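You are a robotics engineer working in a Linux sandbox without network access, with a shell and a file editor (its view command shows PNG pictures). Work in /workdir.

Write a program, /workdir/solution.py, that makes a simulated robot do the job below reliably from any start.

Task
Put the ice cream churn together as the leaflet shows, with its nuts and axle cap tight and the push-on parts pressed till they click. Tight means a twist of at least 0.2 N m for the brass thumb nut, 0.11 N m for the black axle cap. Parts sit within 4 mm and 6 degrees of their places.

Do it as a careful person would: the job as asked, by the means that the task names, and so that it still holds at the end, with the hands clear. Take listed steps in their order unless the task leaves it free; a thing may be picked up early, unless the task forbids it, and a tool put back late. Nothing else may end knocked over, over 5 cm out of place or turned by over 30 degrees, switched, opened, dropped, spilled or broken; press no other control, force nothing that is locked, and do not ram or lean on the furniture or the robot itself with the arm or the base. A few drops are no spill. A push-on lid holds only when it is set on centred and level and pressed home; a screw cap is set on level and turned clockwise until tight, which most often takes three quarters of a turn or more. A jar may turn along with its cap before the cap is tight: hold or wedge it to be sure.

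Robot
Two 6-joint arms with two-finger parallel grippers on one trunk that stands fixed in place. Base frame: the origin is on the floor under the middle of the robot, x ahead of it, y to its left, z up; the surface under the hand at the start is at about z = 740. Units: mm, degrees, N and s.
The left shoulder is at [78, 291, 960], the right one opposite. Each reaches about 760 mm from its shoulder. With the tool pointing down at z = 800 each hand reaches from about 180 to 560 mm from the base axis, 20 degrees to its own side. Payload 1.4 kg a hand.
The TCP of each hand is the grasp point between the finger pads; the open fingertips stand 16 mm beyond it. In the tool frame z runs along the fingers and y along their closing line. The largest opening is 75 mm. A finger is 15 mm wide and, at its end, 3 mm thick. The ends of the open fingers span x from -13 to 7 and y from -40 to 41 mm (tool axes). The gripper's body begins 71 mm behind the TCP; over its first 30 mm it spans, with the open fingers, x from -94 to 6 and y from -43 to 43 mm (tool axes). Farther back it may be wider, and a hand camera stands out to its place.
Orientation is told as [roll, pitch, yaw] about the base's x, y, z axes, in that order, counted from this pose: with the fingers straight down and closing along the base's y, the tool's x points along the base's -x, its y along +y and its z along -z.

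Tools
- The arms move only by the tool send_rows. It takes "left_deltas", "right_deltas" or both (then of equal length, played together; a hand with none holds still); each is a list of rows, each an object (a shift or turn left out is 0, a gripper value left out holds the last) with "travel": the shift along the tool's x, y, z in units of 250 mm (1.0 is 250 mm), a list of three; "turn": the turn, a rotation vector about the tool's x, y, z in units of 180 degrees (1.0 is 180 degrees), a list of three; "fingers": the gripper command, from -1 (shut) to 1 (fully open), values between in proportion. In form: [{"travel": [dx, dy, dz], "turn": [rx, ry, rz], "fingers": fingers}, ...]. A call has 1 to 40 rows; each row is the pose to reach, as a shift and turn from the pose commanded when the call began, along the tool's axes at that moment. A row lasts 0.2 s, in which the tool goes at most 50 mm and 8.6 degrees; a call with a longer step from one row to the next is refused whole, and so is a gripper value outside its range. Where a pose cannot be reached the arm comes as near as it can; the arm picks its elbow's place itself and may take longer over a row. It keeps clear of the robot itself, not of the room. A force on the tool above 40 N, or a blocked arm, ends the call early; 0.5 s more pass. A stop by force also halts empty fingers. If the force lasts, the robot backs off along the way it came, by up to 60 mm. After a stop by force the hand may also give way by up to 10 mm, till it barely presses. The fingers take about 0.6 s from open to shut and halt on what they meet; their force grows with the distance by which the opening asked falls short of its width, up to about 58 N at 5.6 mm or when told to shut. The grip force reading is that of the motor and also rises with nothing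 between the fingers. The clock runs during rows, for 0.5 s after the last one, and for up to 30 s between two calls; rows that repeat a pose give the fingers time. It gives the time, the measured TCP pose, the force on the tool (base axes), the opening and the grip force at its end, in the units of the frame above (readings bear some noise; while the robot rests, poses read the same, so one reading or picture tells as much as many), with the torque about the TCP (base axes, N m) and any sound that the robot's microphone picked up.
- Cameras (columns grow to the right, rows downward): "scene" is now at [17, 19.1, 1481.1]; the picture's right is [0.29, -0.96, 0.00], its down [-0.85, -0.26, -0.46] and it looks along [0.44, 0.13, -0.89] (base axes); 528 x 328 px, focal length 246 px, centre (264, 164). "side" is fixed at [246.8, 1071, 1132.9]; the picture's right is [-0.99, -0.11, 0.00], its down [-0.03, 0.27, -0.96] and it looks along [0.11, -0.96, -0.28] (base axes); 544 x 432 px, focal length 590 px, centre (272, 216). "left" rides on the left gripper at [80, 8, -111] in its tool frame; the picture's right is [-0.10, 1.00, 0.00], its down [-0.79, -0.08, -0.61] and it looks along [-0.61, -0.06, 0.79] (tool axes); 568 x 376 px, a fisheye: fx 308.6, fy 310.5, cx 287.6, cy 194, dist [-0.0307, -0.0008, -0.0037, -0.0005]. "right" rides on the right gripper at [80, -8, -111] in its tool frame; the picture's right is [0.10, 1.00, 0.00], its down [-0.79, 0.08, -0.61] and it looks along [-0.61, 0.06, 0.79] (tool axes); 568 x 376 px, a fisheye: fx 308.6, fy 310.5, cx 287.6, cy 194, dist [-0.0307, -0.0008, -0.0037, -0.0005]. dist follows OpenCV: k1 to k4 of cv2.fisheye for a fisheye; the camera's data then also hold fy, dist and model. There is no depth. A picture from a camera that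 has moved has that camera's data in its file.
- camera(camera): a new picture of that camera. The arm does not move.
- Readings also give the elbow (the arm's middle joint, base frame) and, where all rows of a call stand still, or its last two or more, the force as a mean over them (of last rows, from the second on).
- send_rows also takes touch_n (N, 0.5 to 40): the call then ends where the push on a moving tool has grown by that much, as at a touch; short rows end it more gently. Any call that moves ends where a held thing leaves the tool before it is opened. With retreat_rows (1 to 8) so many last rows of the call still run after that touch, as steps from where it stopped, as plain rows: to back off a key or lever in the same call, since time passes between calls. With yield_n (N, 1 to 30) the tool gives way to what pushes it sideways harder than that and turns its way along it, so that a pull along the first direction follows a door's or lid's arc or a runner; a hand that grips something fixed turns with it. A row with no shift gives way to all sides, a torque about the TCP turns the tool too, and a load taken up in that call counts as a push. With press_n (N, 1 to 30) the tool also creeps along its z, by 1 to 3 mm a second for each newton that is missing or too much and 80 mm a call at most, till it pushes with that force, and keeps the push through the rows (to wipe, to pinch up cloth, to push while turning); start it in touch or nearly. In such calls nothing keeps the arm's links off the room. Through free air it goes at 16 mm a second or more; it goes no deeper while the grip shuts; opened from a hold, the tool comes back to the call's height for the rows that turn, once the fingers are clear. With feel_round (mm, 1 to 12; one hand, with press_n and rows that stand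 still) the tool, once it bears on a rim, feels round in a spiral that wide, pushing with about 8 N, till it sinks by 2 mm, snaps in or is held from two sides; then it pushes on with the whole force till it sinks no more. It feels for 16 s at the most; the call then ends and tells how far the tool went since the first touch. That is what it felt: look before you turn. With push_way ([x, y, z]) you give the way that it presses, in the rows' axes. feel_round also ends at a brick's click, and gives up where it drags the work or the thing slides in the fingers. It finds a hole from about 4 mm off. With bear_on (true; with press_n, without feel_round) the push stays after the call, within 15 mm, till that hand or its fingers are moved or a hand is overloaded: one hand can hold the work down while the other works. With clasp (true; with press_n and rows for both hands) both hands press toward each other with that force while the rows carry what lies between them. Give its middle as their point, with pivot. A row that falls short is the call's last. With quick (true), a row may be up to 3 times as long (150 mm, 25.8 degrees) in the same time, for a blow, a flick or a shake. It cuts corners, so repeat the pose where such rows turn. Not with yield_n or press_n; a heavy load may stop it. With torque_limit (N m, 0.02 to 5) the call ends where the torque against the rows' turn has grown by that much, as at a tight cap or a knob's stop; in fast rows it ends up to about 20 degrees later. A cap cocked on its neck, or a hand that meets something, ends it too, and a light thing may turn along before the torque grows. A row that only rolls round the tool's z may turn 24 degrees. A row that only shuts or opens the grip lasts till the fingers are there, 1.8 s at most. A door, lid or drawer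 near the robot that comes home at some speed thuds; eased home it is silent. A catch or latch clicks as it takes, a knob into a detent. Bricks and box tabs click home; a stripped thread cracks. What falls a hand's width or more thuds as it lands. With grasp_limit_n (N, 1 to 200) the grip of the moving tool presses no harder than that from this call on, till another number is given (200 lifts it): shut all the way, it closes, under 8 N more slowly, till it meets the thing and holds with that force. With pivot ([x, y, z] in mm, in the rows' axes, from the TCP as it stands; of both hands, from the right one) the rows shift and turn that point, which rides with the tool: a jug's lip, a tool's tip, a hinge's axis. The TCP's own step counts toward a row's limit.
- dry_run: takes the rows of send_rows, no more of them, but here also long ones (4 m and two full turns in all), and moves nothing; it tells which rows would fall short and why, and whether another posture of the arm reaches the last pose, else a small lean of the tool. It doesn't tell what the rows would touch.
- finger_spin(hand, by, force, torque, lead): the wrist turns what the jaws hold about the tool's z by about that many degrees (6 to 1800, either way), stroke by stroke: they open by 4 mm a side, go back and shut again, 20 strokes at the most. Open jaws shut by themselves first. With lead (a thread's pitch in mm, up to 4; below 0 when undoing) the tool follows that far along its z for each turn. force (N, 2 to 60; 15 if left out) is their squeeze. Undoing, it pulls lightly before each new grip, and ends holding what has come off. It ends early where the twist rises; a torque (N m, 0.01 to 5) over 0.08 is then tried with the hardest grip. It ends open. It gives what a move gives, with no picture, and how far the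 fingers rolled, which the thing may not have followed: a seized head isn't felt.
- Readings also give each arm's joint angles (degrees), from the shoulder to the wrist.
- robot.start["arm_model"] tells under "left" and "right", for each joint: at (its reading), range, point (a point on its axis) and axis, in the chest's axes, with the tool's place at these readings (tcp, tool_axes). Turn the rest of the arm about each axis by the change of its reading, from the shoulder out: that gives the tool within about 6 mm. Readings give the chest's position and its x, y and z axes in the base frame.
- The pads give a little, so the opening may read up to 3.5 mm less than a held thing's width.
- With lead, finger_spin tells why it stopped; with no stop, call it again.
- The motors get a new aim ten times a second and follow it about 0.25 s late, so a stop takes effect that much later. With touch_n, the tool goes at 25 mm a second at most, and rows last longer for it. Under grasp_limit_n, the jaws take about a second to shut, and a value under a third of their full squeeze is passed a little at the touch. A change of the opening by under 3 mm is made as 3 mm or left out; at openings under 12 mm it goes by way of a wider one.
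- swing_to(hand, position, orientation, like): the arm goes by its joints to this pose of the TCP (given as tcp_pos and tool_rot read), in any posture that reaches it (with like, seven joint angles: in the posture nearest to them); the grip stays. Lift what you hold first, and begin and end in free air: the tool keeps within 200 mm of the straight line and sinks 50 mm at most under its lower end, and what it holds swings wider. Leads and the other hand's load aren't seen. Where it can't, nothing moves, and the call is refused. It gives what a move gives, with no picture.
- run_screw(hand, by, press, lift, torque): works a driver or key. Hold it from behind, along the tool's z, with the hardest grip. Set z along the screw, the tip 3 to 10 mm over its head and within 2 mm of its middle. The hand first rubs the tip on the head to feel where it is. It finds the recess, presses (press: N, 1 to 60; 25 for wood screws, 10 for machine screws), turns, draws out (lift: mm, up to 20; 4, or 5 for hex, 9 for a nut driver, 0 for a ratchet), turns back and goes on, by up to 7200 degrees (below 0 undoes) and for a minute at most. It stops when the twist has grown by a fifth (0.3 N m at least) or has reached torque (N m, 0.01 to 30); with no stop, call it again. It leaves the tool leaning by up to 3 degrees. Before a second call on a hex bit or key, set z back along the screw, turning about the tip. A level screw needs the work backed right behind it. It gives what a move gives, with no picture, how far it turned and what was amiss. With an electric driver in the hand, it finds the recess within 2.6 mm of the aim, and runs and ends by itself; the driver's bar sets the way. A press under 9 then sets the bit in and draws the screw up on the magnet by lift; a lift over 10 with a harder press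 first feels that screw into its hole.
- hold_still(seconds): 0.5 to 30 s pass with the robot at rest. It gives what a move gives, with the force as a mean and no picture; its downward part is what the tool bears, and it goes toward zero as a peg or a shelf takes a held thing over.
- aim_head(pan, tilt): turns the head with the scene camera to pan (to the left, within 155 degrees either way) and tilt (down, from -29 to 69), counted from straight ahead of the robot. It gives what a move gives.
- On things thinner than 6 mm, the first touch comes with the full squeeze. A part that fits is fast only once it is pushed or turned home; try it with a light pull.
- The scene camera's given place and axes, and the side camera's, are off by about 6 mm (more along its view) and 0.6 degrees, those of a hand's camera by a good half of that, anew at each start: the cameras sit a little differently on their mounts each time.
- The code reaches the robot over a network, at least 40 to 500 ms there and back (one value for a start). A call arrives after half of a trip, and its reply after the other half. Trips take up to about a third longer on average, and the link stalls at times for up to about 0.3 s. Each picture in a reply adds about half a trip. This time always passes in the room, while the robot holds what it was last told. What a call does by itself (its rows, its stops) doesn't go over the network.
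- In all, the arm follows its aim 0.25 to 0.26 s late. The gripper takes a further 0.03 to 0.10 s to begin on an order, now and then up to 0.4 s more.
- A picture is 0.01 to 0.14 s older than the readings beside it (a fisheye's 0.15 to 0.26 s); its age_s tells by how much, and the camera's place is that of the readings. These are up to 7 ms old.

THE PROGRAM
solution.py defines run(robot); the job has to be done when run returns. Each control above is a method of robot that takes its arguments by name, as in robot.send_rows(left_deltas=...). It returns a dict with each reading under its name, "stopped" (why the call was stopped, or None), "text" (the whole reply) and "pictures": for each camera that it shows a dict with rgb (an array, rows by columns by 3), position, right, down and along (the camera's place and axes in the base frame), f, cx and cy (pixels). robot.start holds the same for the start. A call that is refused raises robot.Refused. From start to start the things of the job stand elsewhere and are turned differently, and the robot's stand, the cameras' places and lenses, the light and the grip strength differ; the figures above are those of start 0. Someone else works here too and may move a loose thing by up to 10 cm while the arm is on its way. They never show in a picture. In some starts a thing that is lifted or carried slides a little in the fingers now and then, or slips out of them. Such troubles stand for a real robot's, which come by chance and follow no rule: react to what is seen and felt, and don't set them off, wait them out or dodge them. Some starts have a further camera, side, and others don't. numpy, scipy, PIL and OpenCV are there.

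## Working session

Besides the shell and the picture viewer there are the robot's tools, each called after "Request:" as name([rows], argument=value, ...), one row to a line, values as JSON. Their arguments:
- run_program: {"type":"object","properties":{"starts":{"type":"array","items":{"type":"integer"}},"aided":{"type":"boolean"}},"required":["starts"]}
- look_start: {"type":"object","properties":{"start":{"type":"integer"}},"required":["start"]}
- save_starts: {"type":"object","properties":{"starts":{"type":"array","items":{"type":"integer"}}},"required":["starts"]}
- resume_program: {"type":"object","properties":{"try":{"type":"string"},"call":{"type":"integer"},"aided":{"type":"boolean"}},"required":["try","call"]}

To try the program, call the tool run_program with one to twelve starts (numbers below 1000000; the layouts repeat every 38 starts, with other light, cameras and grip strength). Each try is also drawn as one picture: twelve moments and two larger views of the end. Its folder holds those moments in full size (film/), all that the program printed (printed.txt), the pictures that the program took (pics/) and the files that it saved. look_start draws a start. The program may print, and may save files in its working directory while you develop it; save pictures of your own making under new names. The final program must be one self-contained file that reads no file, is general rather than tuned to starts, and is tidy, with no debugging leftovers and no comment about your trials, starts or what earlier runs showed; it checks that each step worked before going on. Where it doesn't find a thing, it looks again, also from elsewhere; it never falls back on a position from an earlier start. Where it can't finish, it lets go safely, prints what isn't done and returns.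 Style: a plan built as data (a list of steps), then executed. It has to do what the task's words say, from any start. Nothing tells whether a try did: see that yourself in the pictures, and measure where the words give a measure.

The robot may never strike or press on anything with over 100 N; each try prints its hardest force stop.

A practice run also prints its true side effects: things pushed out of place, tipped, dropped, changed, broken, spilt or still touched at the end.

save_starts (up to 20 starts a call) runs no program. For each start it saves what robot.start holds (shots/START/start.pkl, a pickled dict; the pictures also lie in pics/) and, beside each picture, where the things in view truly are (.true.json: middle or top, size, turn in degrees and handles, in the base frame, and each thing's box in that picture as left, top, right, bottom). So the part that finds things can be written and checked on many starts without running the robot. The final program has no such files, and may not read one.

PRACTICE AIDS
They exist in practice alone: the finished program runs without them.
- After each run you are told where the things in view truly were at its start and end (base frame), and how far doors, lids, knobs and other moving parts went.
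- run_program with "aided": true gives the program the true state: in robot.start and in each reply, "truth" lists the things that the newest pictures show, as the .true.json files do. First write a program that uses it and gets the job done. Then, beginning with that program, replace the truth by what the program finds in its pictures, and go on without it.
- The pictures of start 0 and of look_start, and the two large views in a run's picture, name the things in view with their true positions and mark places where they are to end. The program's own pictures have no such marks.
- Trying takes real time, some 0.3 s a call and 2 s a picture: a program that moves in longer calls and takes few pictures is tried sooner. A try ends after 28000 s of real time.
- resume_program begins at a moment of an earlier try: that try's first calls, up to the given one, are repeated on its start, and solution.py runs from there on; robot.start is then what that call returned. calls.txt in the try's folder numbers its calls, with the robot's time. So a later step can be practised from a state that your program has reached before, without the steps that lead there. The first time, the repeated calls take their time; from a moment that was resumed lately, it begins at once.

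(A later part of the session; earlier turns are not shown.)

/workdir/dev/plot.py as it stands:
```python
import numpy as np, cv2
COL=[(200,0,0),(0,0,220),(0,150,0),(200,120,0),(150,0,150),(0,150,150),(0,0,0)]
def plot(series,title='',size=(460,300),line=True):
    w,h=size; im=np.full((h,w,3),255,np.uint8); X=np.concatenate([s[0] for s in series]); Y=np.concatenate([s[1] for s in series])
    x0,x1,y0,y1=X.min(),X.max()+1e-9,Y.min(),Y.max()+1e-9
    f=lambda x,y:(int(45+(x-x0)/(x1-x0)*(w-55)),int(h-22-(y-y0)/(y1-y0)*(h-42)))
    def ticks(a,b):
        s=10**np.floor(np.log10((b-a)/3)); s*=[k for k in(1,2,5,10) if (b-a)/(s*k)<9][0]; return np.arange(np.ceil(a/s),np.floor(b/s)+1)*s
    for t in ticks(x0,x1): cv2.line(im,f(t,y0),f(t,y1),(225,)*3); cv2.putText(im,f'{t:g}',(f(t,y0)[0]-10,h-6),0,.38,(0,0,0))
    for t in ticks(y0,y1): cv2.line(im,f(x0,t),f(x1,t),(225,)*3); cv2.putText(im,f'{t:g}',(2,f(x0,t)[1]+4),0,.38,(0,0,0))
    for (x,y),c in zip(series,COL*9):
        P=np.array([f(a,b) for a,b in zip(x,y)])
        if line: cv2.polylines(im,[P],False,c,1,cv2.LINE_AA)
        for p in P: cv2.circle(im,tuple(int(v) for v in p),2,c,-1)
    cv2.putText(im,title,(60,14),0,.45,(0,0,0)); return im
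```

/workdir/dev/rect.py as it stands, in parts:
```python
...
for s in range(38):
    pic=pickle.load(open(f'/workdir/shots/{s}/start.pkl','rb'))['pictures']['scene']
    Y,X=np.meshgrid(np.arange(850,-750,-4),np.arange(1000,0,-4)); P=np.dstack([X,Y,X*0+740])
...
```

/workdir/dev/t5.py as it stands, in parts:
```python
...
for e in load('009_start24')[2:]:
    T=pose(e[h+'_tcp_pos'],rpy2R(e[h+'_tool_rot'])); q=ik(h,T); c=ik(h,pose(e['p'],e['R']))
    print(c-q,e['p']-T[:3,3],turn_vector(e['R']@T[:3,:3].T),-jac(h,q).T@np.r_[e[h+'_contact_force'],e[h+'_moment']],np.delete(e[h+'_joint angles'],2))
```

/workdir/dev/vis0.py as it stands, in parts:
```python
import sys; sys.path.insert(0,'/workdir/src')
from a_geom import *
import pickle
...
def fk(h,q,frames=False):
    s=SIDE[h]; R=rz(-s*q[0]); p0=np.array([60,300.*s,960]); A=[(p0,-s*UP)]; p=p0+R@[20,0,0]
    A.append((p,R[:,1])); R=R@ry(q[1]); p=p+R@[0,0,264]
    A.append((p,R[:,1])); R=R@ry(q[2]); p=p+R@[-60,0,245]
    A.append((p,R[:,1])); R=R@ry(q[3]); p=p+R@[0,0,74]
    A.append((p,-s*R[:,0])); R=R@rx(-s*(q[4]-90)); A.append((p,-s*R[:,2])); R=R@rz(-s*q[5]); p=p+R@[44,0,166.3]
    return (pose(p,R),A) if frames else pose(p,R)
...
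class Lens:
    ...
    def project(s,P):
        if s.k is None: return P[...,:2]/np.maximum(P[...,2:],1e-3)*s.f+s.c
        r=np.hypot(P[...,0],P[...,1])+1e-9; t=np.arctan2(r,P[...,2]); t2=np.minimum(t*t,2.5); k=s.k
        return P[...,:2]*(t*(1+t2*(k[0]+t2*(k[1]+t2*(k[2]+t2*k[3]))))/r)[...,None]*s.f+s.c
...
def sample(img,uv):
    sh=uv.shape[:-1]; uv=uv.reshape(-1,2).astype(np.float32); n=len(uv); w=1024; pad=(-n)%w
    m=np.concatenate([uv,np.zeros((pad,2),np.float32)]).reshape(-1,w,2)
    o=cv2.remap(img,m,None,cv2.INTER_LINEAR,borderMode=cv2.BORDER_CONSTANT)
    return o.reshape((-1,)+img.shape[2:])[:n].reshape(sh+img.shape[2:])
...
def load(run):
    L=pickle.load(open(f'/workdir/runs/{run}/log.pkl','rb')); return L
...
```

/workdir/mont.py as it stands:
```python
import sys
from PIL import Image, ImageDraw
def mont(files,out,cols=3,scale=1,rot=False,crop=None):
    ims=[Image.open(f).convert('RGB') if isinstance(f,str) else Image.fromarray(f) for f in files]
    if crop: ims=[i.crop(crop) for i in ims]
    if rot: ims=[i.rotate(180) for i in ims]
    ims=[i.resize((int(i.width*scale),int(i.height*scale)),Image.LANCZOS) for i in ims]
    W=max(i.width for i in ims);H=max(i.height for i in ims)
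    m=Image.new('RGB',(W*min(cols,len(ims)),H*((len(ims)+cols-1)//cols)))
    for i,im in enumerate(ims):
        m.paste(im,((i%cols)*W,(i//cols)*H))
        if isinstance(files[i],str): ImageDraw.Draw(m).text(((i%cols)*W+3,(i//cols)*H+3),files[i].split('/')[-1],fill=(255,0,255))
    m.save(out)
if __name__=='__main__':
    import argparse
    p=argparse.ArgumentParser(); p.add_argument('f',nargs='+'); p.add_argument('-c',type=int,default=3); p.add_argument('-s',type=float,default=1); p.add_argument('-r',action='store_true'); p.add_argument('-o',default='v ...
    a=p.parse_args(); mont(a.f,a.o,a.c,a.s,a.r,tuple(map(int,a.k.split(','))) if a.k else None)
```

View /workdir/v/a.png

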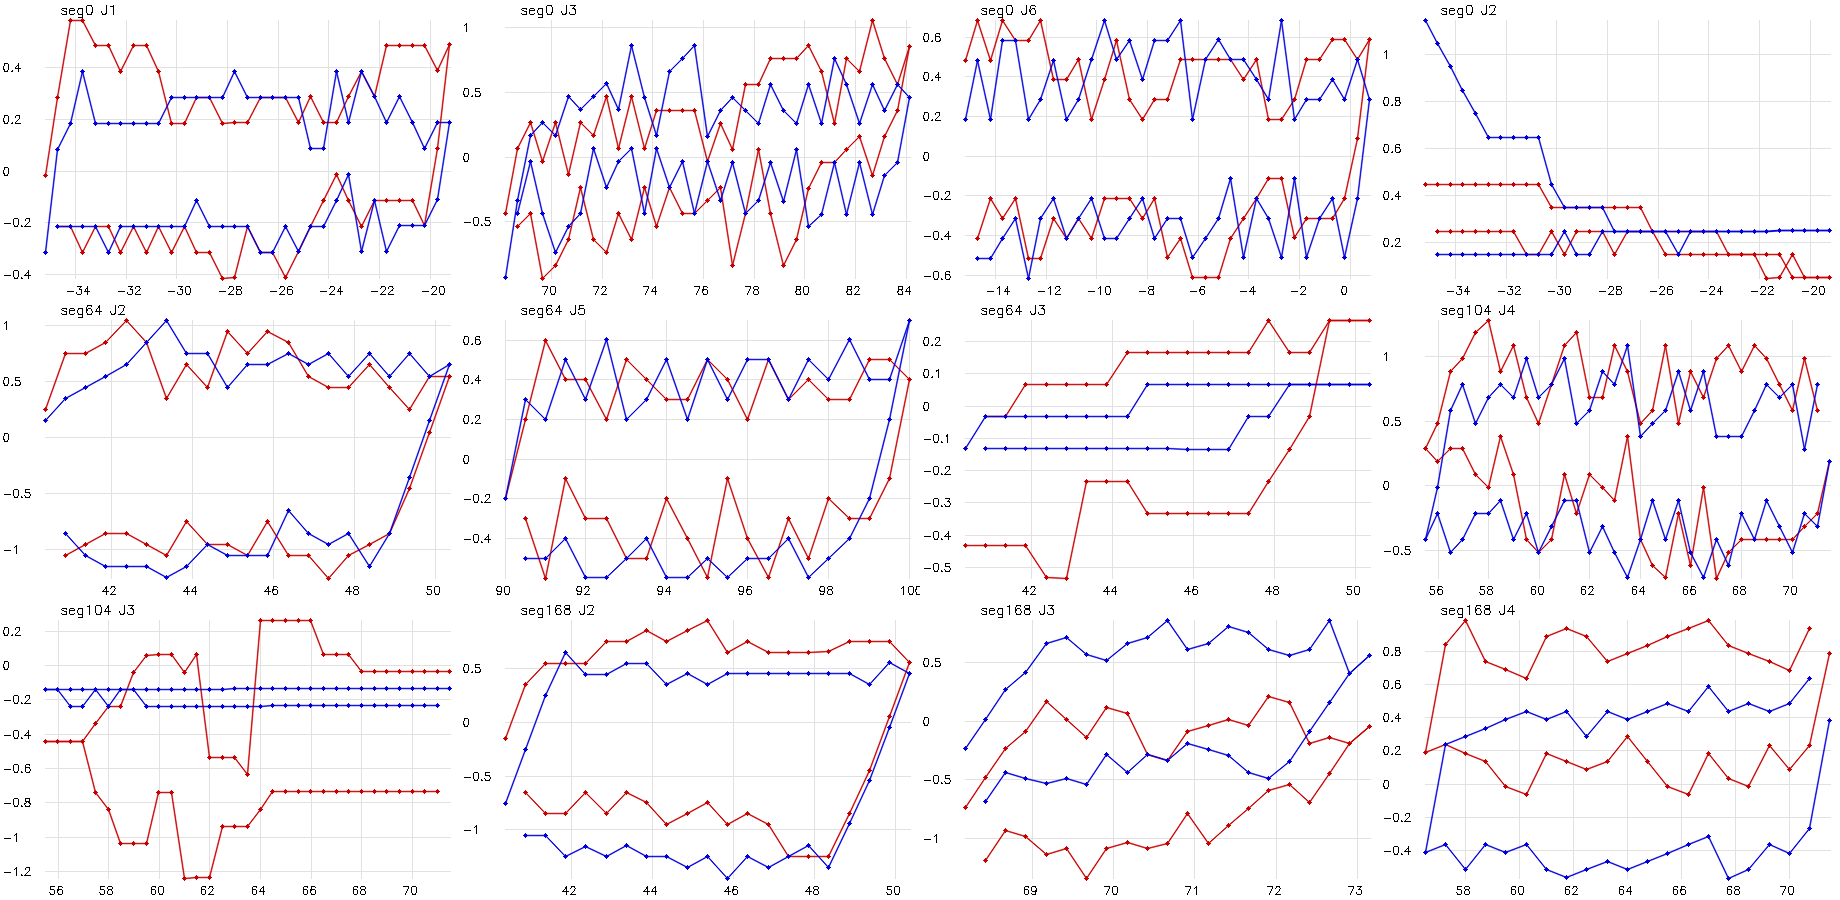

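```bash
cd /workdir/dev && cat > t6.py <<'E'
from vis0 import *
from plot import plot
sys.path.insert(0,'/workdir'); from mont import mont
h='right'; ims=[]
A,B=load('010_start24')[3:],load('010_start2')[3:]
d=np.array([np.subtract(a[h+'_tcp_pos'],b[h+'_tcp_pos']) for a,b in zip(A,B)]); r=np.array([np.subtract(a[h+'_tool_rot'],b[h+'_tool_rot']) for a,b in zip(A,B)])
n=np.arange(len(d))
mont([plot([(n,d[:,k]) for k in range(3)],'pos',(1800,400)),plot([(n,r[:,k]) for k in range(3)],'rot',(1800,400)),plot([(n,np.array([a['p'][k] for a in A])-A[0]['p'][k]) for k in range(3)],'p',(1800,300))],'/workdir/v/a.png',1,1)
print(set(l.split(':')[0] for a in A for l in a['text'].split('\n')))
for s in (2,24):
    S=pickle.load(open(f'/workdir/shots/{s}/start.pkl','rb')); print(S.keys()); print(S['text']); print(S['arm_model']['right'])
E
python3 t6.py
```

```text
{'left_contact_force', 'chest position', 'left_elbow', 'right_gripper_width', 'left_finger_force', 'right_finger_force', 'left_tcp_pos', 'right_joint angles', 'left_joint angles', 'right_moment', 'left_gripper_width', 'right_elbow', "right joints allow a turn about the tool's z of", 'right_tcp_pos', 'left_tool_rot', 'right_mean force', 'chest axes', 'right_tool_rot', 'left_mean force', 'right_contact_force', 'time', 'left_moment'}
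dict_keys(['stopped', 'text', 'time', 'left_tcp_pos', 'left_tool_rot', 'left_contact_force', 'left_moment', 'left_gripper_width', 'left_finger_force', 'left_joint angles', 'left_elbow', 'right_tcp_pos', 'right_tool_rot', 'right_contact_force', 'right_moment', 'right_gripper_width', 'right_finger_force', 'right_joint angles', 'right_elbow', 'chest position', 'chest axes', 'pictures', 'arm_model'])
time: 0.0
left_tcp_pos: [251.3, 472.1, 998.7]
left_tool_rot: [0.3, 0.6, 0.1]
left_contact_force: [-0.1, -0.5, -0.6]
left_moment: [-0.01, 0.01, -0.01]
left_gripper_width: 75.0
left_finger_force: 0.1
left_joint angles: [-35.8, 4.7, 0.0, 95.6, 80.1, 90.6, -35.7]
left_elbow: [92.9, 324.1, 1222.9]
right_tcp_pos: [304.5, -132.8, 999.4]
right_tool_rot: [0.5, 0.0, 0.3]
right_contact_force: [0.5, -0.6, 0.6]
right_moment: [0.0, -0.02, 0.01]
right_gripper_width: 75.0
right_finger_force: 0.1
right_joint angles: [29.9, 13.4, 0.0, 85.1, 81.3, 89.6, 29.6]
right_elbow: [131.2, -258.8, 1217.0]
chest position: [0.1, -0.1, 959.9]
chest axes: [[1.0, 0.0004, 0.0], [-0.0004, 1.0, 0.0], [0.0, 0.0, 1.0]]
{'at': [29.88, 13.44, 0.0, 85.09, 81.27, 89.59, 29.55], 'range': [[-148.0, 173.0], [-88.0, 118.0], [0.0, 0.0], [2.0, 175.0], [-88.0, 88.0], [2.0, 178.0], [-118.0, 118.0]], 'point': [[60.0, -300.0, -40.9], [77.3, -290.0, 0.0], [77.3, -290.0, 0.0], [130.5, -259.4, 256.8], [348.3, -134.3, 279.8], [382.8, -114.5, 205.9], [348.6, -133.9, 170.5]], 'axis': [[0.0, 0.0, 1.0], [-0.4981, 0.8671, 0.0], [0.0, 0.0, 0.0], [-0.4981, 0.8671, 0.0], [-0.4981, 0.8671, 0.0], [-0.8671, -0.4981, -0.0035], [-0.0005, 0.008, -1.0]], 'slides': [False, False, False, False, False, False, False], 'tcp': [304.5, -133.1, 39.5], 'tool_axes': [[-1.0, -0.0057, 0.0005], [-0.0057, 1.0, 0.008], [-0.0005, 0.008, -1.0]]}
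dict_keys(['stopped', 'text', 'time', 'left_tcp_pos', 'left_tool_rot', 'left_contact_force', 'left_moment', 'left_gripper_width', 'left_finger_force', 'left_joint angles', 'left_elbow', 'right_tcp_pos', 'right_tool_rot', 'right_contact_force', 'right_moment', 'right_gripper_width', 'right_finger_force', 'right_joint angles', 'right_elbow', 'chest position', 'chest axes', 'pictures', 'arm_model'])
time: 0.0
left_tcp_pos: [258.8, 469.6, 997.7]
left_tool_rot: [0.8, 0.1, 0.2]
left_contact_force: [0.8, 0.4, -0.3]
left_moment: [0.02, -0.01, 0.02]
left_gripper_width: 75.1
left_finger_force: 0.0
left_joint angles: [-34.5, 5.0, 0.0, 95.3, 79.3, 90.8, -34.3]
left_elbow: [95.0, 324.0, 1223.0]
right_tcp_pos: [267.3, -455.3, 996.6]
right_tool_rot: [-0.7, -0.1, -0.1]
right_contact_force: [-0.8, 1.4, -0.4]
right_moment: [0.0, 0.0, 0.0]
right_gripper_width: 75.1
right_finger_force: 0.2
right_joint angles: [-31.4, 4.7, 0.0, 95.9, 79.0, 90.6, -31.3]
right_elbow: [96.1, -322.1, 1223.0]
chest position: [0.1, 0.1, 960.1]
chest axes: [[1.0, 0.0004, 0.0], [-0.0004, 1.0, 0.0], [0.0, 0.0, 1.0]]
{'at': [-31.44, 4.72, 0.0, 95.9, 78.96, 90.57, -31.35], 'range': [[-148.0, 173.0], [-88.0, 118.0], [0.0, 0.0], [2.0, 175.0], [-88.0, 88.0], [2.0, 178.0], [-118.0, 118.0]], 'point': [[60.0, -300.0, -40.9], [77.1, -310.4, 0.0], [77.1, -310.4, 0.0], [95.6, -321.7, 263.1], [310.5, -453.1, 276.9], [344.7, -474.0, 203.2], [311.0, -453.8, 167.6]], 'axis': [[0.0, 0.0, 1.0], [0.5215, 0.8532, 0.0], [0.0, 0.0, 0.0], [0.5215, 0.8532, 0.0], [0.5215, 0.8532, 0.0], [-0.8532, 0.5215, -0.0073], [0.001, -0.0123, -0.9999]], 'slides': [False, False, False, False, False, False, False], 'tcp': [267.1, -455.4, 36.6], 'tool_axes': [[-1.0, 0.0015, -0.0011], [0.0015, 0.9999, -0.0123], [0.001, -0.0123, -0.9999]]}
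```

View /workdir/v/a.png

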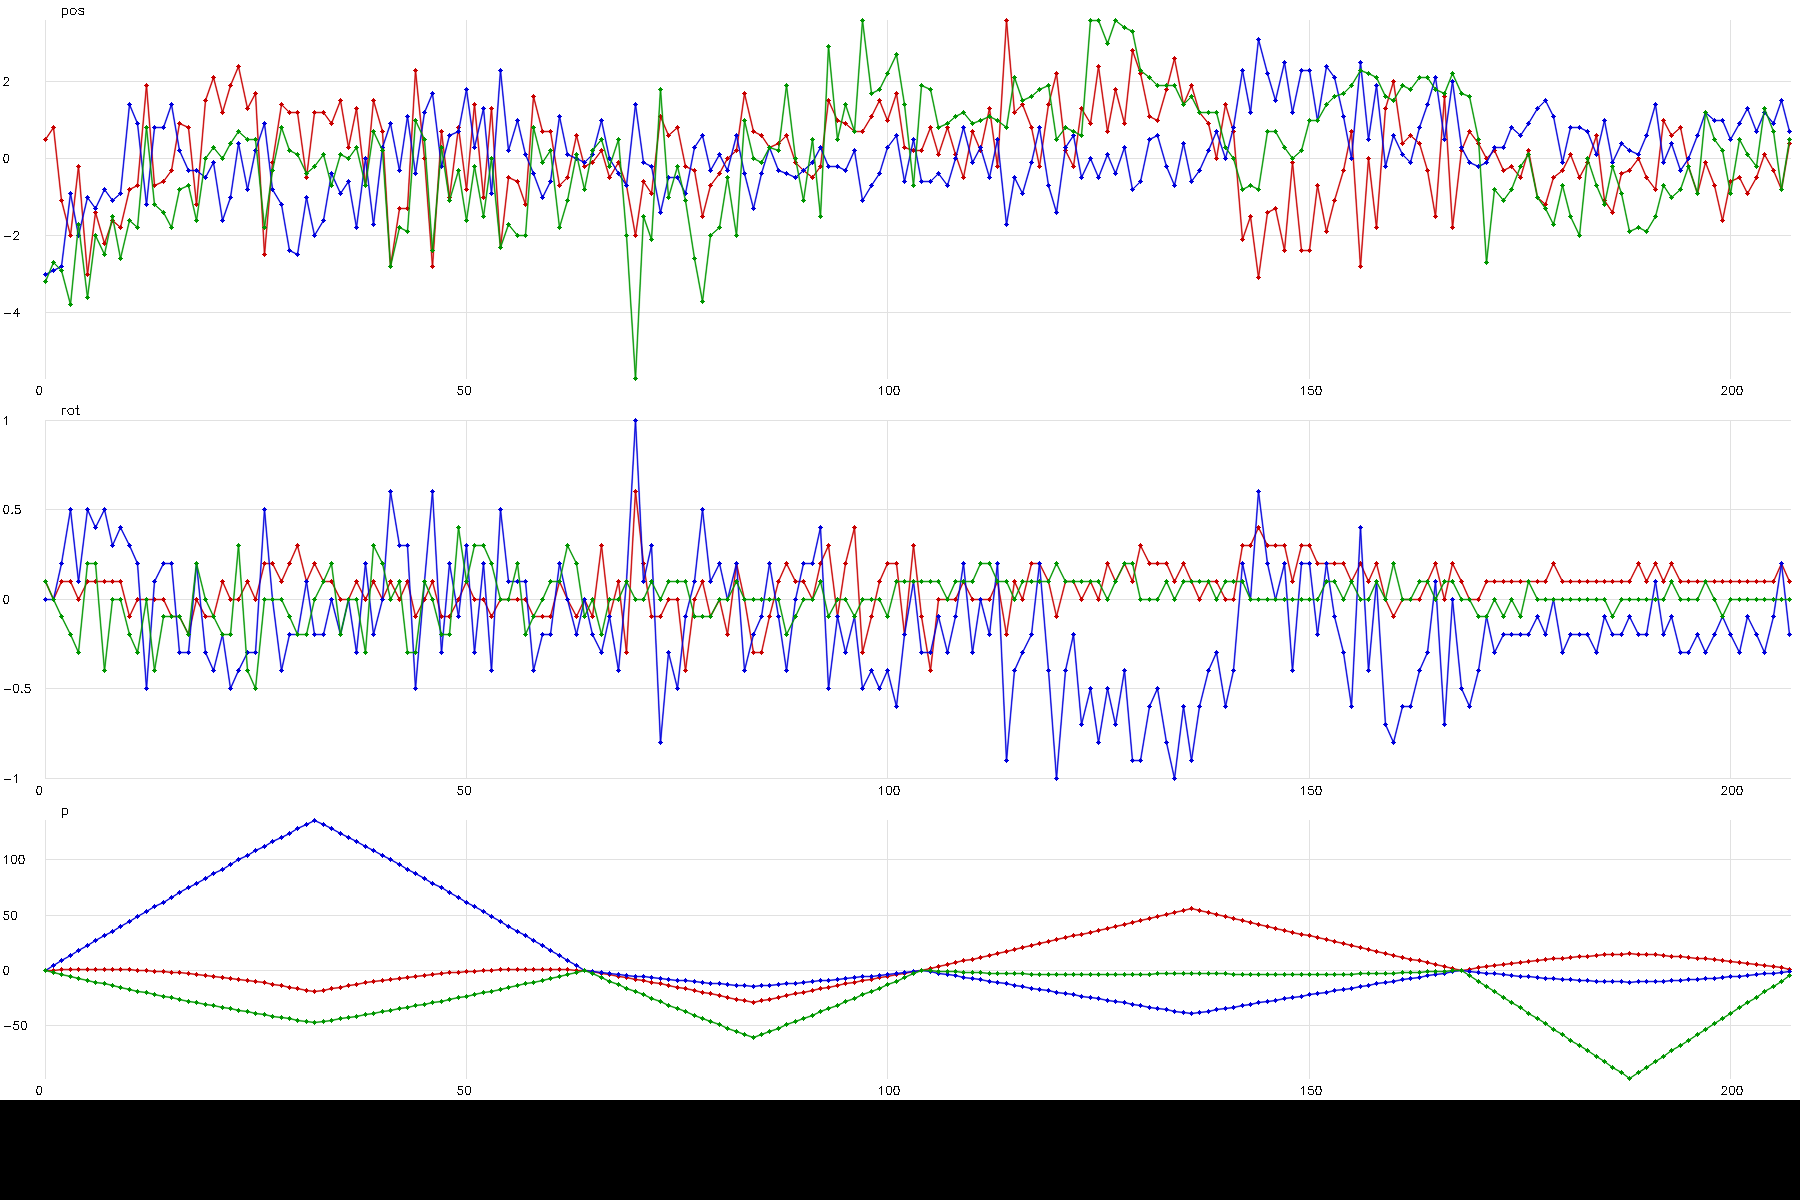

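```bash
cd /workdir/dev && python3 t4.py 2>&1 | head -20; cat > t7.py <<'E'
from vis0 import *
sys.path.insert(0,'/workdir'); from mont import mont
ims=[]
for r,h in(('008_start5','left'),('008_start2','right')):
    C=[e for e in load(r) if e['kind']=='cam' and e['c']==h and e['tag']]
    for e in C[::2]:
        print(e['state'][h+'_gripper_width']); ims.append((255*(e['pic']['rgb']/255)**.5).astype(np.uint8))
mont(ims,'/workdir/v/a.png',3,1.15)
E
python3 t7.py
```

```text
[701, 759, 1060, 676, 782, 837]
[('bry', 4124), ('s1', 4246), ('slag1', 4388), ('lag1', 4413), ('brx', 4613)] [-0.65 -0.77 -1.22 -0.57 -1.28 -1.1 ]
[('s1', 3357), ('slag1', 3554), ('lag1', 3597), ('sin1', 3881), ('rad', 3972)] [-0.15 -0.15 -0.12 -0.14 -0.16 -0.15]
[('sg4', 3141), ('brx', 3246), ('g4', 3252), ('lag5', 3266), ('slag5', 3271)] [0.14 0.13 0.11 0.14 0.16 0.14]
[('g5', 3006), ('cos5', 3008), ('lag5', 3014), ('brx', 3018), ('sg5', 3018)] [0.88 1.   1.3  0.89 0.8  0.71]
[('brx', 2891), ('g2', 2898), ('g4', 2902), ('sin2', 2903), ('cos2', 2924)] [-0.19 -0.   -0.35 -0.04 -0.12 -0.  ]
008_start5 left [  0.52   0.63   0.12  -4.29   1.48  -2.17   1.41   1.71   0.64  -0.14  -0.16   0.86 -16.99  -2.12   0.03  -0.77  -0.15   0.17   0.87  -0.19]
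     med res [0.22 0.3  0.26 0.08 0.07 0.06]
008_start5 right [-0.13  0.68  0.25  1.45 -1.04 -0.77 -1.59  0.82  6.38 -0.14 -0.06 -1.4   7.99 -0.83 -4.08 -0.81 -0.15  0.17  1.   -0.  ]
     med res [0.42 0.45 0.37 0.13 0.08 0.08]
008_start2 left [ 0.1   1.02  0.09  5.07 -0.06 -0.43  3.37  0.46 -4.82 -0.12 -0.08  0.09 20.2   0.96 -4.9  -1.04 -0.11  0.15  1.   -0.35]
     med res [0.75 0.7  0.4  0.13 0.1  0.12]
008_start2 right [-0.34  0.48  0.59 -1.15 -1.44 -2.77 -2.85 -3.86 -0.05  0.07  0.01  0.2  -1.12 -0.45 -0.81 -0.57 -0.15  0.17  0.86 -0.04]
     med res [0.7  0.64 0.33 0.11 0.09 0.08]
008_start24 left [ 0.08  1.39  0.13  0.15  1.04 -1.35 -1.64  0.96 -0.94 -0.41 -0.12  0.63  1.5  -3.14 -2.35 -1.43 -0.16  0.18  0.78 -0.12]
     med res [0.35 0.38 0.34 0.09 0.09 0.07]
008_start24 right [-0.3   1.01  0.34  0.28 -0.79  0.25  1.71 -1.73 -5.19  0.14  0.15  1.58  2.89 -2.16 -2.09 -1.06 -0.15  0.16  0.71 -0.  ]
     med res [0.54 0.49 0.4  0.1  0.07 0.08]
[('g2', 2771), ('sin2', 2788), ('g4', 2789), ('cos2', 2810), ('rad', 2819)] [0.03 0.04 0.01 0.05 0.03 0.04]
[('g4', 2630), ('cos4', 2668), ('sin4', 2692), ('lag2', 2697), ('slag2', 2699)] [0.22 0.27 0.47 0.34 0.25 0.37]
0.0
37.1
75.0
0.0
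37.0
75.0
```

View /workdir/v/a.png

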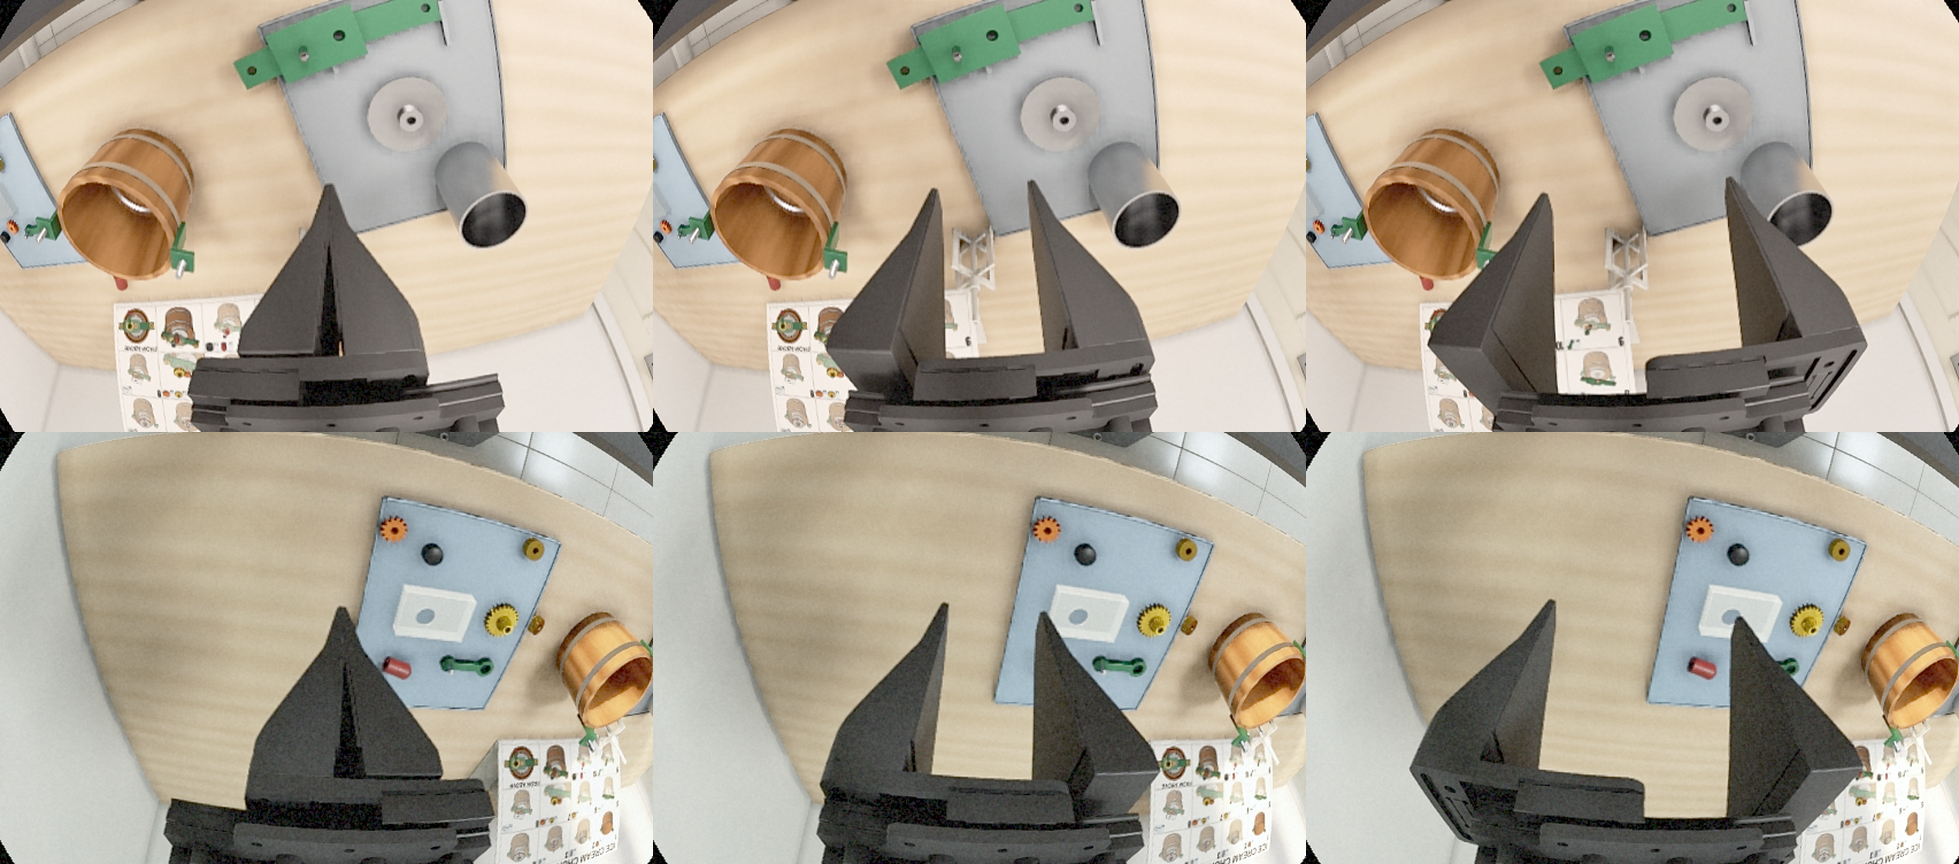

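```bash
cd /workdir && cp src/a_geom.py dev/a_geom0.py && sed -i "s/^import sys; sys.path.insert(0,'\/workdir\/src')/import sys/; s/from a_geom import/from a_geom0 import/" dev/vis0.py && cat > src/a_geom.py <<'E'
import itertools
from dataclasses import dataclass, field

import cv2
import numpy as np
from scipy.spatial.transform import Rotation


# ---------------------------------------------------------------- poses
# Lengths are in mm and angles in degrees. A pose is a 4 x 4 matrix; all
# helpers also take stacks of them.

X, Y, UP = np.eye(3)
TABLE = 740.0


def turn(vector):
    """Rotation matrix of a rotation vector."""
    vector = np.asarray(vector, float)
    flat = Rotation.from_rotvec(np.radians(vector.reshape(-1, 3))).as_matrix()
    return flat.reshape(vector.shape[:-1] + (3, 3))


def turn_vector(matrix):
    flat = Rotation.from_matrix(matrix.reshape(-1, 3, 3)).as_rotvec(degrees=True)
    return flat.reshape(matrix.shape[:-1])


def pose(position=(0, 0, 0), rotation=np.eye(3)):
    position = np.asarray(position, float)
    out = np.zeros(np.broadcast_shapes(position.shape[:-1], rotation.shape[:-2]) + (4, 4))
    out[..., :3, :3], out[..., :3, 3], out[..., 3, 3] = rotation, position, 1
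    return out


def plane_turn(i, j, degrees):
    a = np.radians(degrees)
    out = np.zeros(np.shape(a) + (4, 4)) + np.eye(4)
    out[..., i, i] = out[..., j, j] = np.cos(a)
    out[..., j, i], out[..., i, j] = np.sin(a), -np.sin(a)
    return out


def rx(degrees):
    return plane_turn(1, 2, degrees)


def ry(degrees):
    return plane_turn(2, 0, degrees)


def rz(degrees):
    return plane_turn(0, 1, degrees)


def at(x=0.0, y=0.0, z=0.0):
    return pose(np.stack(np.broadcast_arrays(x, y, z), -1))


def origin(t):
    return t[..., :3, 3]


def axis(t, i=2):
    return t[..., :3, i]


def inv(t):
    back = np.swapaxes(t[..., :3, :3], -1, -2)
    return pose(-(back @ t[..., :3, 3:])[..., 0], back)


def rotate(t, vectors):
    return np.asarray(vectors) @ np.swapaxes(t[..., :3, :3], -1, -2)


def apply(t, points):
    """One point, or rows of points, carried by each pose."""
    return rotate(t, points) + (origin(t) if np.ndim(points) == 1 else origin(t)[..., None, :])


def twist(v):
    """Pose of a shift and a rotation vector."""
    v = np.asarray(v, float)
    return pose(v[..., :3], turn(v[..., 3:]))


def untwist(t):
    return np.concatenate([origin(t), turn_vector(t[..., :3, :3])], -1)


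def norm(v):
    return np.sqrt(np.square(v).sum(-1))


def dot(a, b):
    return (a * b).sum(-1)


def unit(v):
    return v / np.maximum(norm(v), 1e-9)[..., None]


def wrap(degrees, period=360.0):
    return (degrees + period / 2) % period - period / 2


def heading(v):
    return np.degrees(np.arctan2(v[..., 1], v[..., 0]))


def angle(a, b):
    return np.degrees(np.arccos(np.clip(dot(unit(a), unit(b)), -1, 1)))


def grid(*values):
    """All combinations of the values, one flat array for each argument."""
    return [g.ravel() for g in np.meshgrid(*values, indexing="ij")]
E
cat > src/b_kin.py <<'E'


# ---------------------------------------------------------------- the arms' geometry

SIDES = {"left": 1, "right": -1}
JOINT_RANGE = np.array([[-100, 100], [-40, 118], [24, 160], [-88, 88], [2, 178], [-118, 118.0]])
WRIST_TO_TCP = np.array([44.0, 0.0, 166.3])


def links(side, q):
    """Poses of the six joints and of the tool."""
    q = np.moveaxis(np.asarray(q, float), -1, 0)
    steps = [at(60, 300 * side, 960) @ rz(-side * q[0]), at(20) @ ry(q[1]), at(z=264) @ ry(q[2]),
             at(-60, 0, 245) @ ry(q[3]), at(z=74) @ rx(-side * (q[4] - 90)), rz(-side * q[5]),
             pose(WRIST_TO_TCP)]
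    return list(itertools.accumulate(steps, np.matmul))


def joints_for(side, tool):
    """Joint angles of a tool pose; NaN where it is too far away."""
    wrist = apply(tool, -WRIST_TO_TCP) - [60, 300 * side, 960]
    swing = heading(wrist)
    m = rz(-swing) @ tool
    pitch = np.arctan2(m[..., 0, 2], m[..., 2, 2]) % (2 * np.pi)
    out = norm(wrist[..., :2]) - 20 - 74 * np.sin(pitch)
    up = wrist[..., 2] - 74 * np.cos(pitch)
    forearm = np.hypot(60, 245)
    cosine = (out ** 2 + up ** 2 - 264 ** 2 - forearm ** 2) / (2 * 264 * forearm)
    bend = np.arccos(np.where(abs(cosine) <= 1, cosine, np.nan))
    q2 = np.arctan2(out, up) - np.arctan2(forearm * np.sin(bend), 264 + forearm * np.cos(bend))
    q3 = bend + np.arctan2(60, 245)
    q5 = np.pi / 2 + side * np.arcsin(np.clip(m[..., 1, 2], -1, 1))
    q6 = -side * np.arctan2(m[..., 1, 0], m[..., 1, 1])
    return np.degrees(np.stack([np.radians(-side * swing), q2, q3, pitch - q2 - q3, q5, q6], -1))


def joint_margin(q):
    """Degrees to the nearest end of a joint's range; negative beyond it."""
    return np.nan_to_num(np.minimum(q - JOINT_RANGE[:, 0], JOINT_RANGE[:, 1] - q).min(-1), nan=-99.0)


def joint_axes(side, frames):
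    return [sign * axis(f, i) for f, (sign, i)
            in zip(frames, [(-side, 2), (1, 1), (1, 1), (1, 1), (-side, 0), (-side, 2)])]


def joint_torques(side, frames, point, force, moment=np.zeros(3)):
    """What a force (N) at a point and a moment (N m) put on each joint."""
    return np.stack([dot(np.cross(point - origin(f), force) / 1000 + moment, a)
                     for f, a in zip(frames, joint_axes(side, frames))], -1)


def droop(side, q):
    """How far the links hang beyond what the motors read, by flex and play."""
    f = links(side, q)
    masses = [(1.2, (origin(f[1]) + origin(f[2])) / 2), (1.0, (origin(f[2]) + origin(f[3])) / 2),
              (0.45, apply(f[3], 52 * UP)), (0.4, apply(f[4], 26 * UP)), (0.6, apply(f[5], 4 * X + 86 * UP))]
    load = sum(joint_torques(side, f, centre, -9.81 * mass * UP) * (np.arange(6) <= link)
               for link, (mass, centre) in enumerate(masses, 1))
    return load * [0, 0.035, 0, 0.3, 0.9, 0] + np.tanh(load / 0.03) * [0, 0, 0, 0.12, 0, 0]
E
cat > build.py <<'E'
import glob,sys
def text(): return ''.join(open(f).read() for f in sorted(glob.glob('/workdir/src/[a-z]_*.py')))
if __name__=='__main__':
    t=text()
    open('/workdir/dev/core.py','w').write(t)
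    if len(sys.argv)>1:
        for f in sys.argv[1:]:
            if f!='final': t+='\n\n'+open(f).read()
        open('/workdir/solution.py','w').write(t)
E
python3 build.py; cat > dev/views.py <<'E'
from core import *
import vis0,sys
sys.path.insert(0,'/workdir'); from mont import mont
rng=np.random.default_rng(0)
q=rng.uniform([-35,-15,50,20,50,-110],[65,45,120,85,130,110],(60000,6)).round(); f=links(1,q); T=f[-1]
print(abs(joints_for(1,T)-q).max(), abs(vis0.fk('right',q[0])-links(-1,q[0])[-1]).max())
M=twist([79.85,7.38,-111.2,-28.44,-31.38,91.77])
pts=apply(T,np.array([[0,40,16],[0,-40,16],[130,0,-150],[90,0,-100],[-94,45,-70],[-94,-45,-70.]]))
ok=(pts[...,2].min(1)>940)&(pts[...,0].max(1)<500)&(pts[...,0].min(1)>150)&(pts[...,1].min(1)>-80)&(pts[...,1].max(1)<600)&(origin(T)[:,2]<1060)&(norm(pts[...,:2]-[60,300]).min(1)>150)
q,T=q[ok][:4000],T[ok][:4000]; print(ok.sum())
C=[e for e in vis0.load('008_start24') if e['kind']=='cam' and e['c']=='left' and not e['tag']]
mask=cv2.erode(np.pad((np.percentile([e['pic']['rgb'].max(2) for e in C],60,axis=0)>85)[1:-1,1:-1],1).astype(np.uint8),np.ones((31,31))).astype(np.float32)
ln=vis0.Lens(C[0]['pic']); xs,ys=np.arange(800,160,-20),np.arange(700,-120,-20)
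x,y=grid(xs,ys); P=np.c_[x,y,x*0+760]; Pc=apply(inv(T@M),P); uv=ln.project(Pc)
d=origin(T@M)[:,None]-P; res=vis0.sample(mask,uv)*(d[...,2]/norm(d))**.5*400/norm(d)
w=np.where((x<720)&(y<600)&(y>-20),1,.4)*(np.hypot(x-60,y-300)<780)
def info(i):
    J=np.array([untwist(inv(T[i]@M)@links(1,q[i]+v)[-1]@M) for v in np.eye(6)]+[untwist(inv(M)@twist(v)@M) for v in np.eye(6)]+[untwist(inv(T[i]@M)@at(z=960)@twist(v)@at(z=-960)@T[i]@M) for v in np.eye(6)]).T/np.array([1,1,1,.2,.2,.2])[:,None]
    return J.T@J
I=np.array([info(i) for i in range(len(q))]); H0=np.diag(1/np.array([.5,.6,.5,4,1.5,2,3,3,4,.3,.3,1,15,5,5,.3,.5,.1])**2)
sel=[]
for it in range(60):
    if len(sel)==10: sel.pop(0)
    c=res[sel].sum(0); sc=((1-np.exp(-(c+res)/1.2))*w).sum(1)/w.sum()+.004*np.linalg.slogdet(H0+I[sel].sum(0)+I)[1]; sel.append(sc.argmax())
best=min((rng.permutation(sel) for k in range(20000)),key=lambda s:abs(np.diff(np.r_[[[-50,5,95,80,90,0]],q[s],[[-50,5,95,80,90,0]]],axis=0)).max(1).sum())
print(q[best].astype(int).tolist()); print(origin(T[best]),origin(T[best]@M))
print((res[sel]>0).sum(0).reshape(len(xs),-1)[::2,::2])
E
cd dev; python3 views.py
```

```text
3.410605131648481e-13 0.0
5406
[[-33, 30, 81, 79, 53, 92], [13, 10, 96, 72, 59, 109], [35, 12, 76, 73, 99, 97], [37, -1, 109, 64, 112, 82], [-22, 5, 88, 78, 83, -55], [60, 16, 98, 72, 130, -109], [47, 19, 79, 70, 122, -105], [0, 17, 83, 81, 128, -96], [-25, -6, 119, 30, 99, -107], [-29, -11, 105, 59, 88, -76]]
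[[ 445.98  389.45  978.97]
 [ 363.04  105.54 1015.63]
 [ 379.9    55.11 1056.76]
 [ 308.7   140.01  962.33]
 [ 336.03  428.25 1025.69]
 [ 348.66   77.55  993.74]
 [ 429.12   86.23 1049.  ]
 [ 410.37  436.87 1050.85]
 [ 385.87  526.52 1004.78]
 [ 320.66  486.63 1041.73]] [[ 460.51  402.45 1114.67]
 [ 374.81   93.06 1151.65]
 [ 300.43   -7.13 1149.53]
 [ 217.31   66.11 1032.91]
 [ 253.87  484.22 1120.1 ]
 [ 358.56   29.44 1121.74]
 [ 432.2    90.06 1186.01]
 [ 428.43  430.38 1186.6 ]
 [ 318.02  556.55 1120.06]
 [ 227.87  530.21 1132.77]]
[[4 5 5 6 6 6 4 5 5 5 4 5 4 5 5 5 5 4 4 6 6]
 [4 5 5 6 7 5 4 5 6 5 5 5 5 5 5 6 5 5 6 6 5]
 [4 6 6 7 7 5 4 6 6 6 6 5 5 6 5 6 6 6 6 4 4]
 [4 6 6 7 7 6 5 6 6 6 8 5 4 6 6 7 6 6 4 4 4]
 [5 5 6 6 7 7 7 6 7 6 6 4 4 5 6 6 5 4 4 4 4]
 [5 6 6 6 7 8 7 6 5 6 7 6 5 5 5 5 4 4 4 4 4]
 [4 6 5 5 5 6 8 6 8 8 8 7 7 5 6 5 5 5 5 5 4]
 [4 5 6 6 6 6 6 6 6 7 7 6 6 6 4 5 5 4 4 3 3]
 [3 5 6 6 6 5 5 5 7 6 6 6 5 5 5 4 5 5 3 3 3]
 [3 4 4 6 6 5 6 7 7 7 6 5 4 5 5 5 5 5 2 2 2]
 [3 4 4 4 6 6 6 6 6 5 6 7 6 6 7 7 4 4 4 3 3]
 [3 5 5 5 6 7 7 7 7 8 6 7 7 6 7 6 5 4 4 4 3]
 [3 4 5 5 5 6 6 7 8 6 6 7 7 7 6 7 5 5 5 3 4]
 [3 4 4 5 6 6 6 6 5 6 6 7 7 6 6 7 5 5 4 4 3]
 [4 5 5 6 6 5 6 5 5 5 6 7 5 5 5 5 6 5 4 4 4]
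 [5 5 5 5 6 5 5 5 5 5 5 5 5 5 5 4 4 4 4 4 4]]
```

```bash
cd /workdir && df -h . | tail -1; cat > dev/collect2.py <<'E'
import pickle
SURVEY=[[-33, 30, 81, 79, 53, 92], [13, 10, 96, 72, 59, 109], [35, 12, 76, 73, 99, 97], [37, -1, 109, 64, 112, 82], [60, 16, 98, 72, 130, -109], [47, 19, 79, 70, 122, -105], [0, 17, 83, 81, 128, -96], [-25, -6, 119, 30, 99, -107], [-29, -11, 105, 59, 88, -76], [-5, 5, 88, 78, 83, -10]]
PARK=[-50,-5,100,80,90,0]
def run(robot):
    last=robot.start; log=[]
    def read(h): r=last[h+'_tool_rot']; return pose(last[h+'_tcp_pos'])@rz(r[2])@ry(r[1])@rx(r[0])@ry(180)
    cmd={h:joints_for(SIDES[h],read(h)) for h in SIDES}
    def go(h,q,f=1):
        nonlocal last
        q=np.array(q,float); s=SIDES[h]; Q=np.linspace(cmd[h],q,50); T=links(s,Q)[-1]; d=untwist(inv(T[:-1])@T[1:])
        n=int(max(norm(d[:,:3]).max()/45,norm(d[:,3:]).max()/8)*49)+1; Q=list(np.linspace(cmd[h],q,n+1)[1:])+[q]*3
        for i in range(0,len(Q),20):
            d=untwist(inv(links(s,cmd[h])[-1])@links(s,Q[i:i+20])[-1]); cmd[h]=Q[i:i+20][-1]
            last=robot.send_rows(**{h+'_deltas':[dict(travel=list(v[:3]/250),turn=list(v[3:]/180),fingers=f) for v in d]})
            if last['stopped']: print(last['stopped'])
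    def cam(h,tag=''):
        r=robot.camera(camera=h); p=dict(r['pictures'][h]); p['rgb']=cv2.imencode('.png',p['rgb'])[1]
        log.append(dict(h=h,pic=p,q=joints_for(SIDES[h],read(h)),cmd=cmd[h],truth=r.get('truth'),tag=tag,all={k:joints_for(SIDES[k],read(k)) for k in SIDES}))
    for h in SIDES: go(h,PARK)
    for h in SIDES:
        for q in SURVEY: go(h,q); cam(h)
        go(h,PARK)
    if EXTRA:
        go('right',joints_for(-1,at(330,-120,990)@rz(90)@ry(-45)@ry(180)))
        for yaw in (-130,-90,-45,0,45):
            go('left',joints_for(1,at(300,110,980)@rz(yaw)@ry(180))); cam('right','other')
    pickle.dump(log,open('log.pkl','wb'))
EXTRA=True
E
python3 build.py dev/collect2.py
```

```text
/dev/vda        252G  2.3G   79G   3% /
```

Request:
run_program(starts=[38,39], aided=true)

```text
start 38: the program ran to its end; ended at 110 s after 59 calls; force stops 0; side effects: none; picture: runs/011_start38/film.png
truly, at the start (base frame, mm): wooden churn pail middle [435.0, 212.0, 815.0], turned 180.0 degrees; cream can middle [455.0, 529.0, 798.0], turned -80.0 degrees; white dasher middle [475.0, 411.0, 817.0], turned -80.0 degrees; can lid middle [369.0, 453.0, 759.0], turned -80.0 degrees; green gear bridge middle [236.0, 437.0, 775.0], turned -81.0 degrees; large yellow gear middle [225.0, -57.0, 762.0], turned -121.0 degrees; brass thumb nut middle [210.0, -155.0, 755.0], turned -62.0 degrees; brass thumb nut middle [261.0, -257.0, 750.0], turned -64.0 degrees; small orange gear middle [453.0, -222.0, 753.0], turned 143.0 degrees; clear gear cover middle [312.0, -157.0, 757.0], turned 85.0 degrees; green crank middle [392.0, -75.0, 760.0], turned 2.0 degrees; black axle cap middle [395.0, -182.0, 756.0], turned -88.0 degrees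; red crank grip middle [594.0, -170.0, 752.0], turned -159.0 degrees; blue gear board middle [338.0, -124.0, 745.0], turned -88.0 degrees; grey can board middle [376.0, 454.0, 747.0], turned -80.0 degrees
truly, at the end (base frame, mm): wooden churn pail middle [435.0, 212.0, 815.0], turned 180.0 degrees; cream can middle [455.0, 529.0, 798.0], turned -80.0 degrees; white dasher middle [475.0, 411.0, 817.0], turned -80.0 degrees; can lid middle [369.0, 453.0, 759.0], turned -80.0 degrees; green gear bridge middle [236.0, 437.0, 775.0], turned -81.0 degrees; large yellow gear middle [225.0, -57.0, 762.0], turned -121.0 degrees; brass thumb nut middle [210.0, -155.0, 755.0], turned -62.0 degrees; brass thumb nut middle [261.0, -257.0, 750.0], turned -64.0 degrees; small orange gear middle [453.0, -222.0, 753.0], turned 143.0 degrees; clear gear cover middle [312.0, -157.0, 757.0], turned 85.0 degrees; green crank middle [392.0, -75.0, 760.0], turned 2.0 degrees; black axle cap middle [395.0, -182.0, 756.0], turned -88.0 degrees; red crank grip middle [594.0, -170.0, 752.0], turned -159.0 degrees; blue gear board middle [338.0, -124.0, 745.0], turned -88.0 degrees; grey can board middle [376.0, 454.0, 747.0], turned -80.0 degrees; churn leaflet middle [707.0, 176.0, 873.0], turned -79.0 degrees

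start 39: the program ran to its end; ended at 103 s after 59 calls; force stops 0; side effects: none; picture: runs/011_start39/film.png
truly, at the start (base frame, mm): wooden churn pail middle [404.0, 84.0, 815.0], turned 110.0 degrees; cream can middle [601.0, 352.0, 794.0], turned 167.0 degrees; white dasher middle [483.0, 308.0, 817.0], turned -102.0 degrees; can lid middle [399.0, 387.0, 759.0], turned -102.0 degrees; green gear bridge middle [313.0, 439.0, 780.0], turned 83.0 degrees; large yellow gear middle [316.0, -224.0, 762.0], turned 75.0 degrees; brass thumb nut middle [440.0, -424.0, 750.0], turned -77.0 degrees; brass thumb nut middle [263.0, -232.0, 755.0], turned 5.0 degrees; small orange gear middle [282.0, -363.0, 753.0], turned -6.0 degrees; clear gear cover middle [382.0, -312.0, 757.0], turned 105.0 degrees; green crank middle [457.0, -245.0, 760.0], turned 4.0 degrees; black axle cap middle [309.0, -306.0, 756.0], turned -41.0 degrees; red crank grip middle [494.0, -335.0, 760.0], turned 84.0 degrees; blue gear board middle [406.0, -296.0, 745.0], turned -86.0 degrees; grey can board middle [407.0, 385.0, 747.0], turned -102.0 degrees
truly, at the end (base frame, mm): wooden churn pail middle [404.0, 84.0, 815.0], turned 110.0 degrees; cream can middle [601.0, 352.0, 794.0], turned 167.0 degrees; white dasher middle [483.0, 308.0, 817.0], turned -102.0 degrees; can lid middle [399.0, 387.0, 759.0], turned -102.0 degrees; green gear bridge middle [313.0, 439.0, 780.0], turned 83.0 degrees; large yellow gear middle [316.0, -224.0, 762.0], turned 75.0 degrees; brass thumb nut middle [440.0, -424.0, 750.0], turned -77.0 degrees; brass thumb nut middle [263.0, -232.0, 755.0], turned 5.0 degrees; small orange gear middle [282.0, -363.0, 753.0],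 turned -6.0 degrees; clear gear cover middle [382.0, -312.0, 757.0], turned 105.0 degrees; green crank middle [457.0, -245.0, 760.0], turned 4.0 degrees; black axle cap middle [309.0, -306.0, 756.0], turned -41.0 degrees; red crank grip middle [494.0, -335.0, 760.0], turned 84.0 degrees; blue gear board middle [406.0, -296.0, 745.0], turned -86.0 degrees; grey can board middle [407.0, 385.0, 747.0], turned -102.0 degrees
```

```bash
cd /workdir && python3 mont.py $(ls runs/011_start39/pics/*_{left,right}.png | grep -v 000_ | sort) -c 5 -s 0.68 -o v/a.png; python3 mont.py $(ls runs/011_start39/pics/*_right.png | tail -5) runs/011_start39/film/$(ls runs/011_start39/film | tail -1) -c 3 -s 1.1 -o v/b.png; ls runs/011_start39/film
```

```text
00_0s.png
01_12s.png
02_18s.png
03_31s.png
04_42s.png
05_49s.png
06_62s.png
07_68s.png
08_79s.png
09_91s.png
10_97s.png
11_103s.png
```

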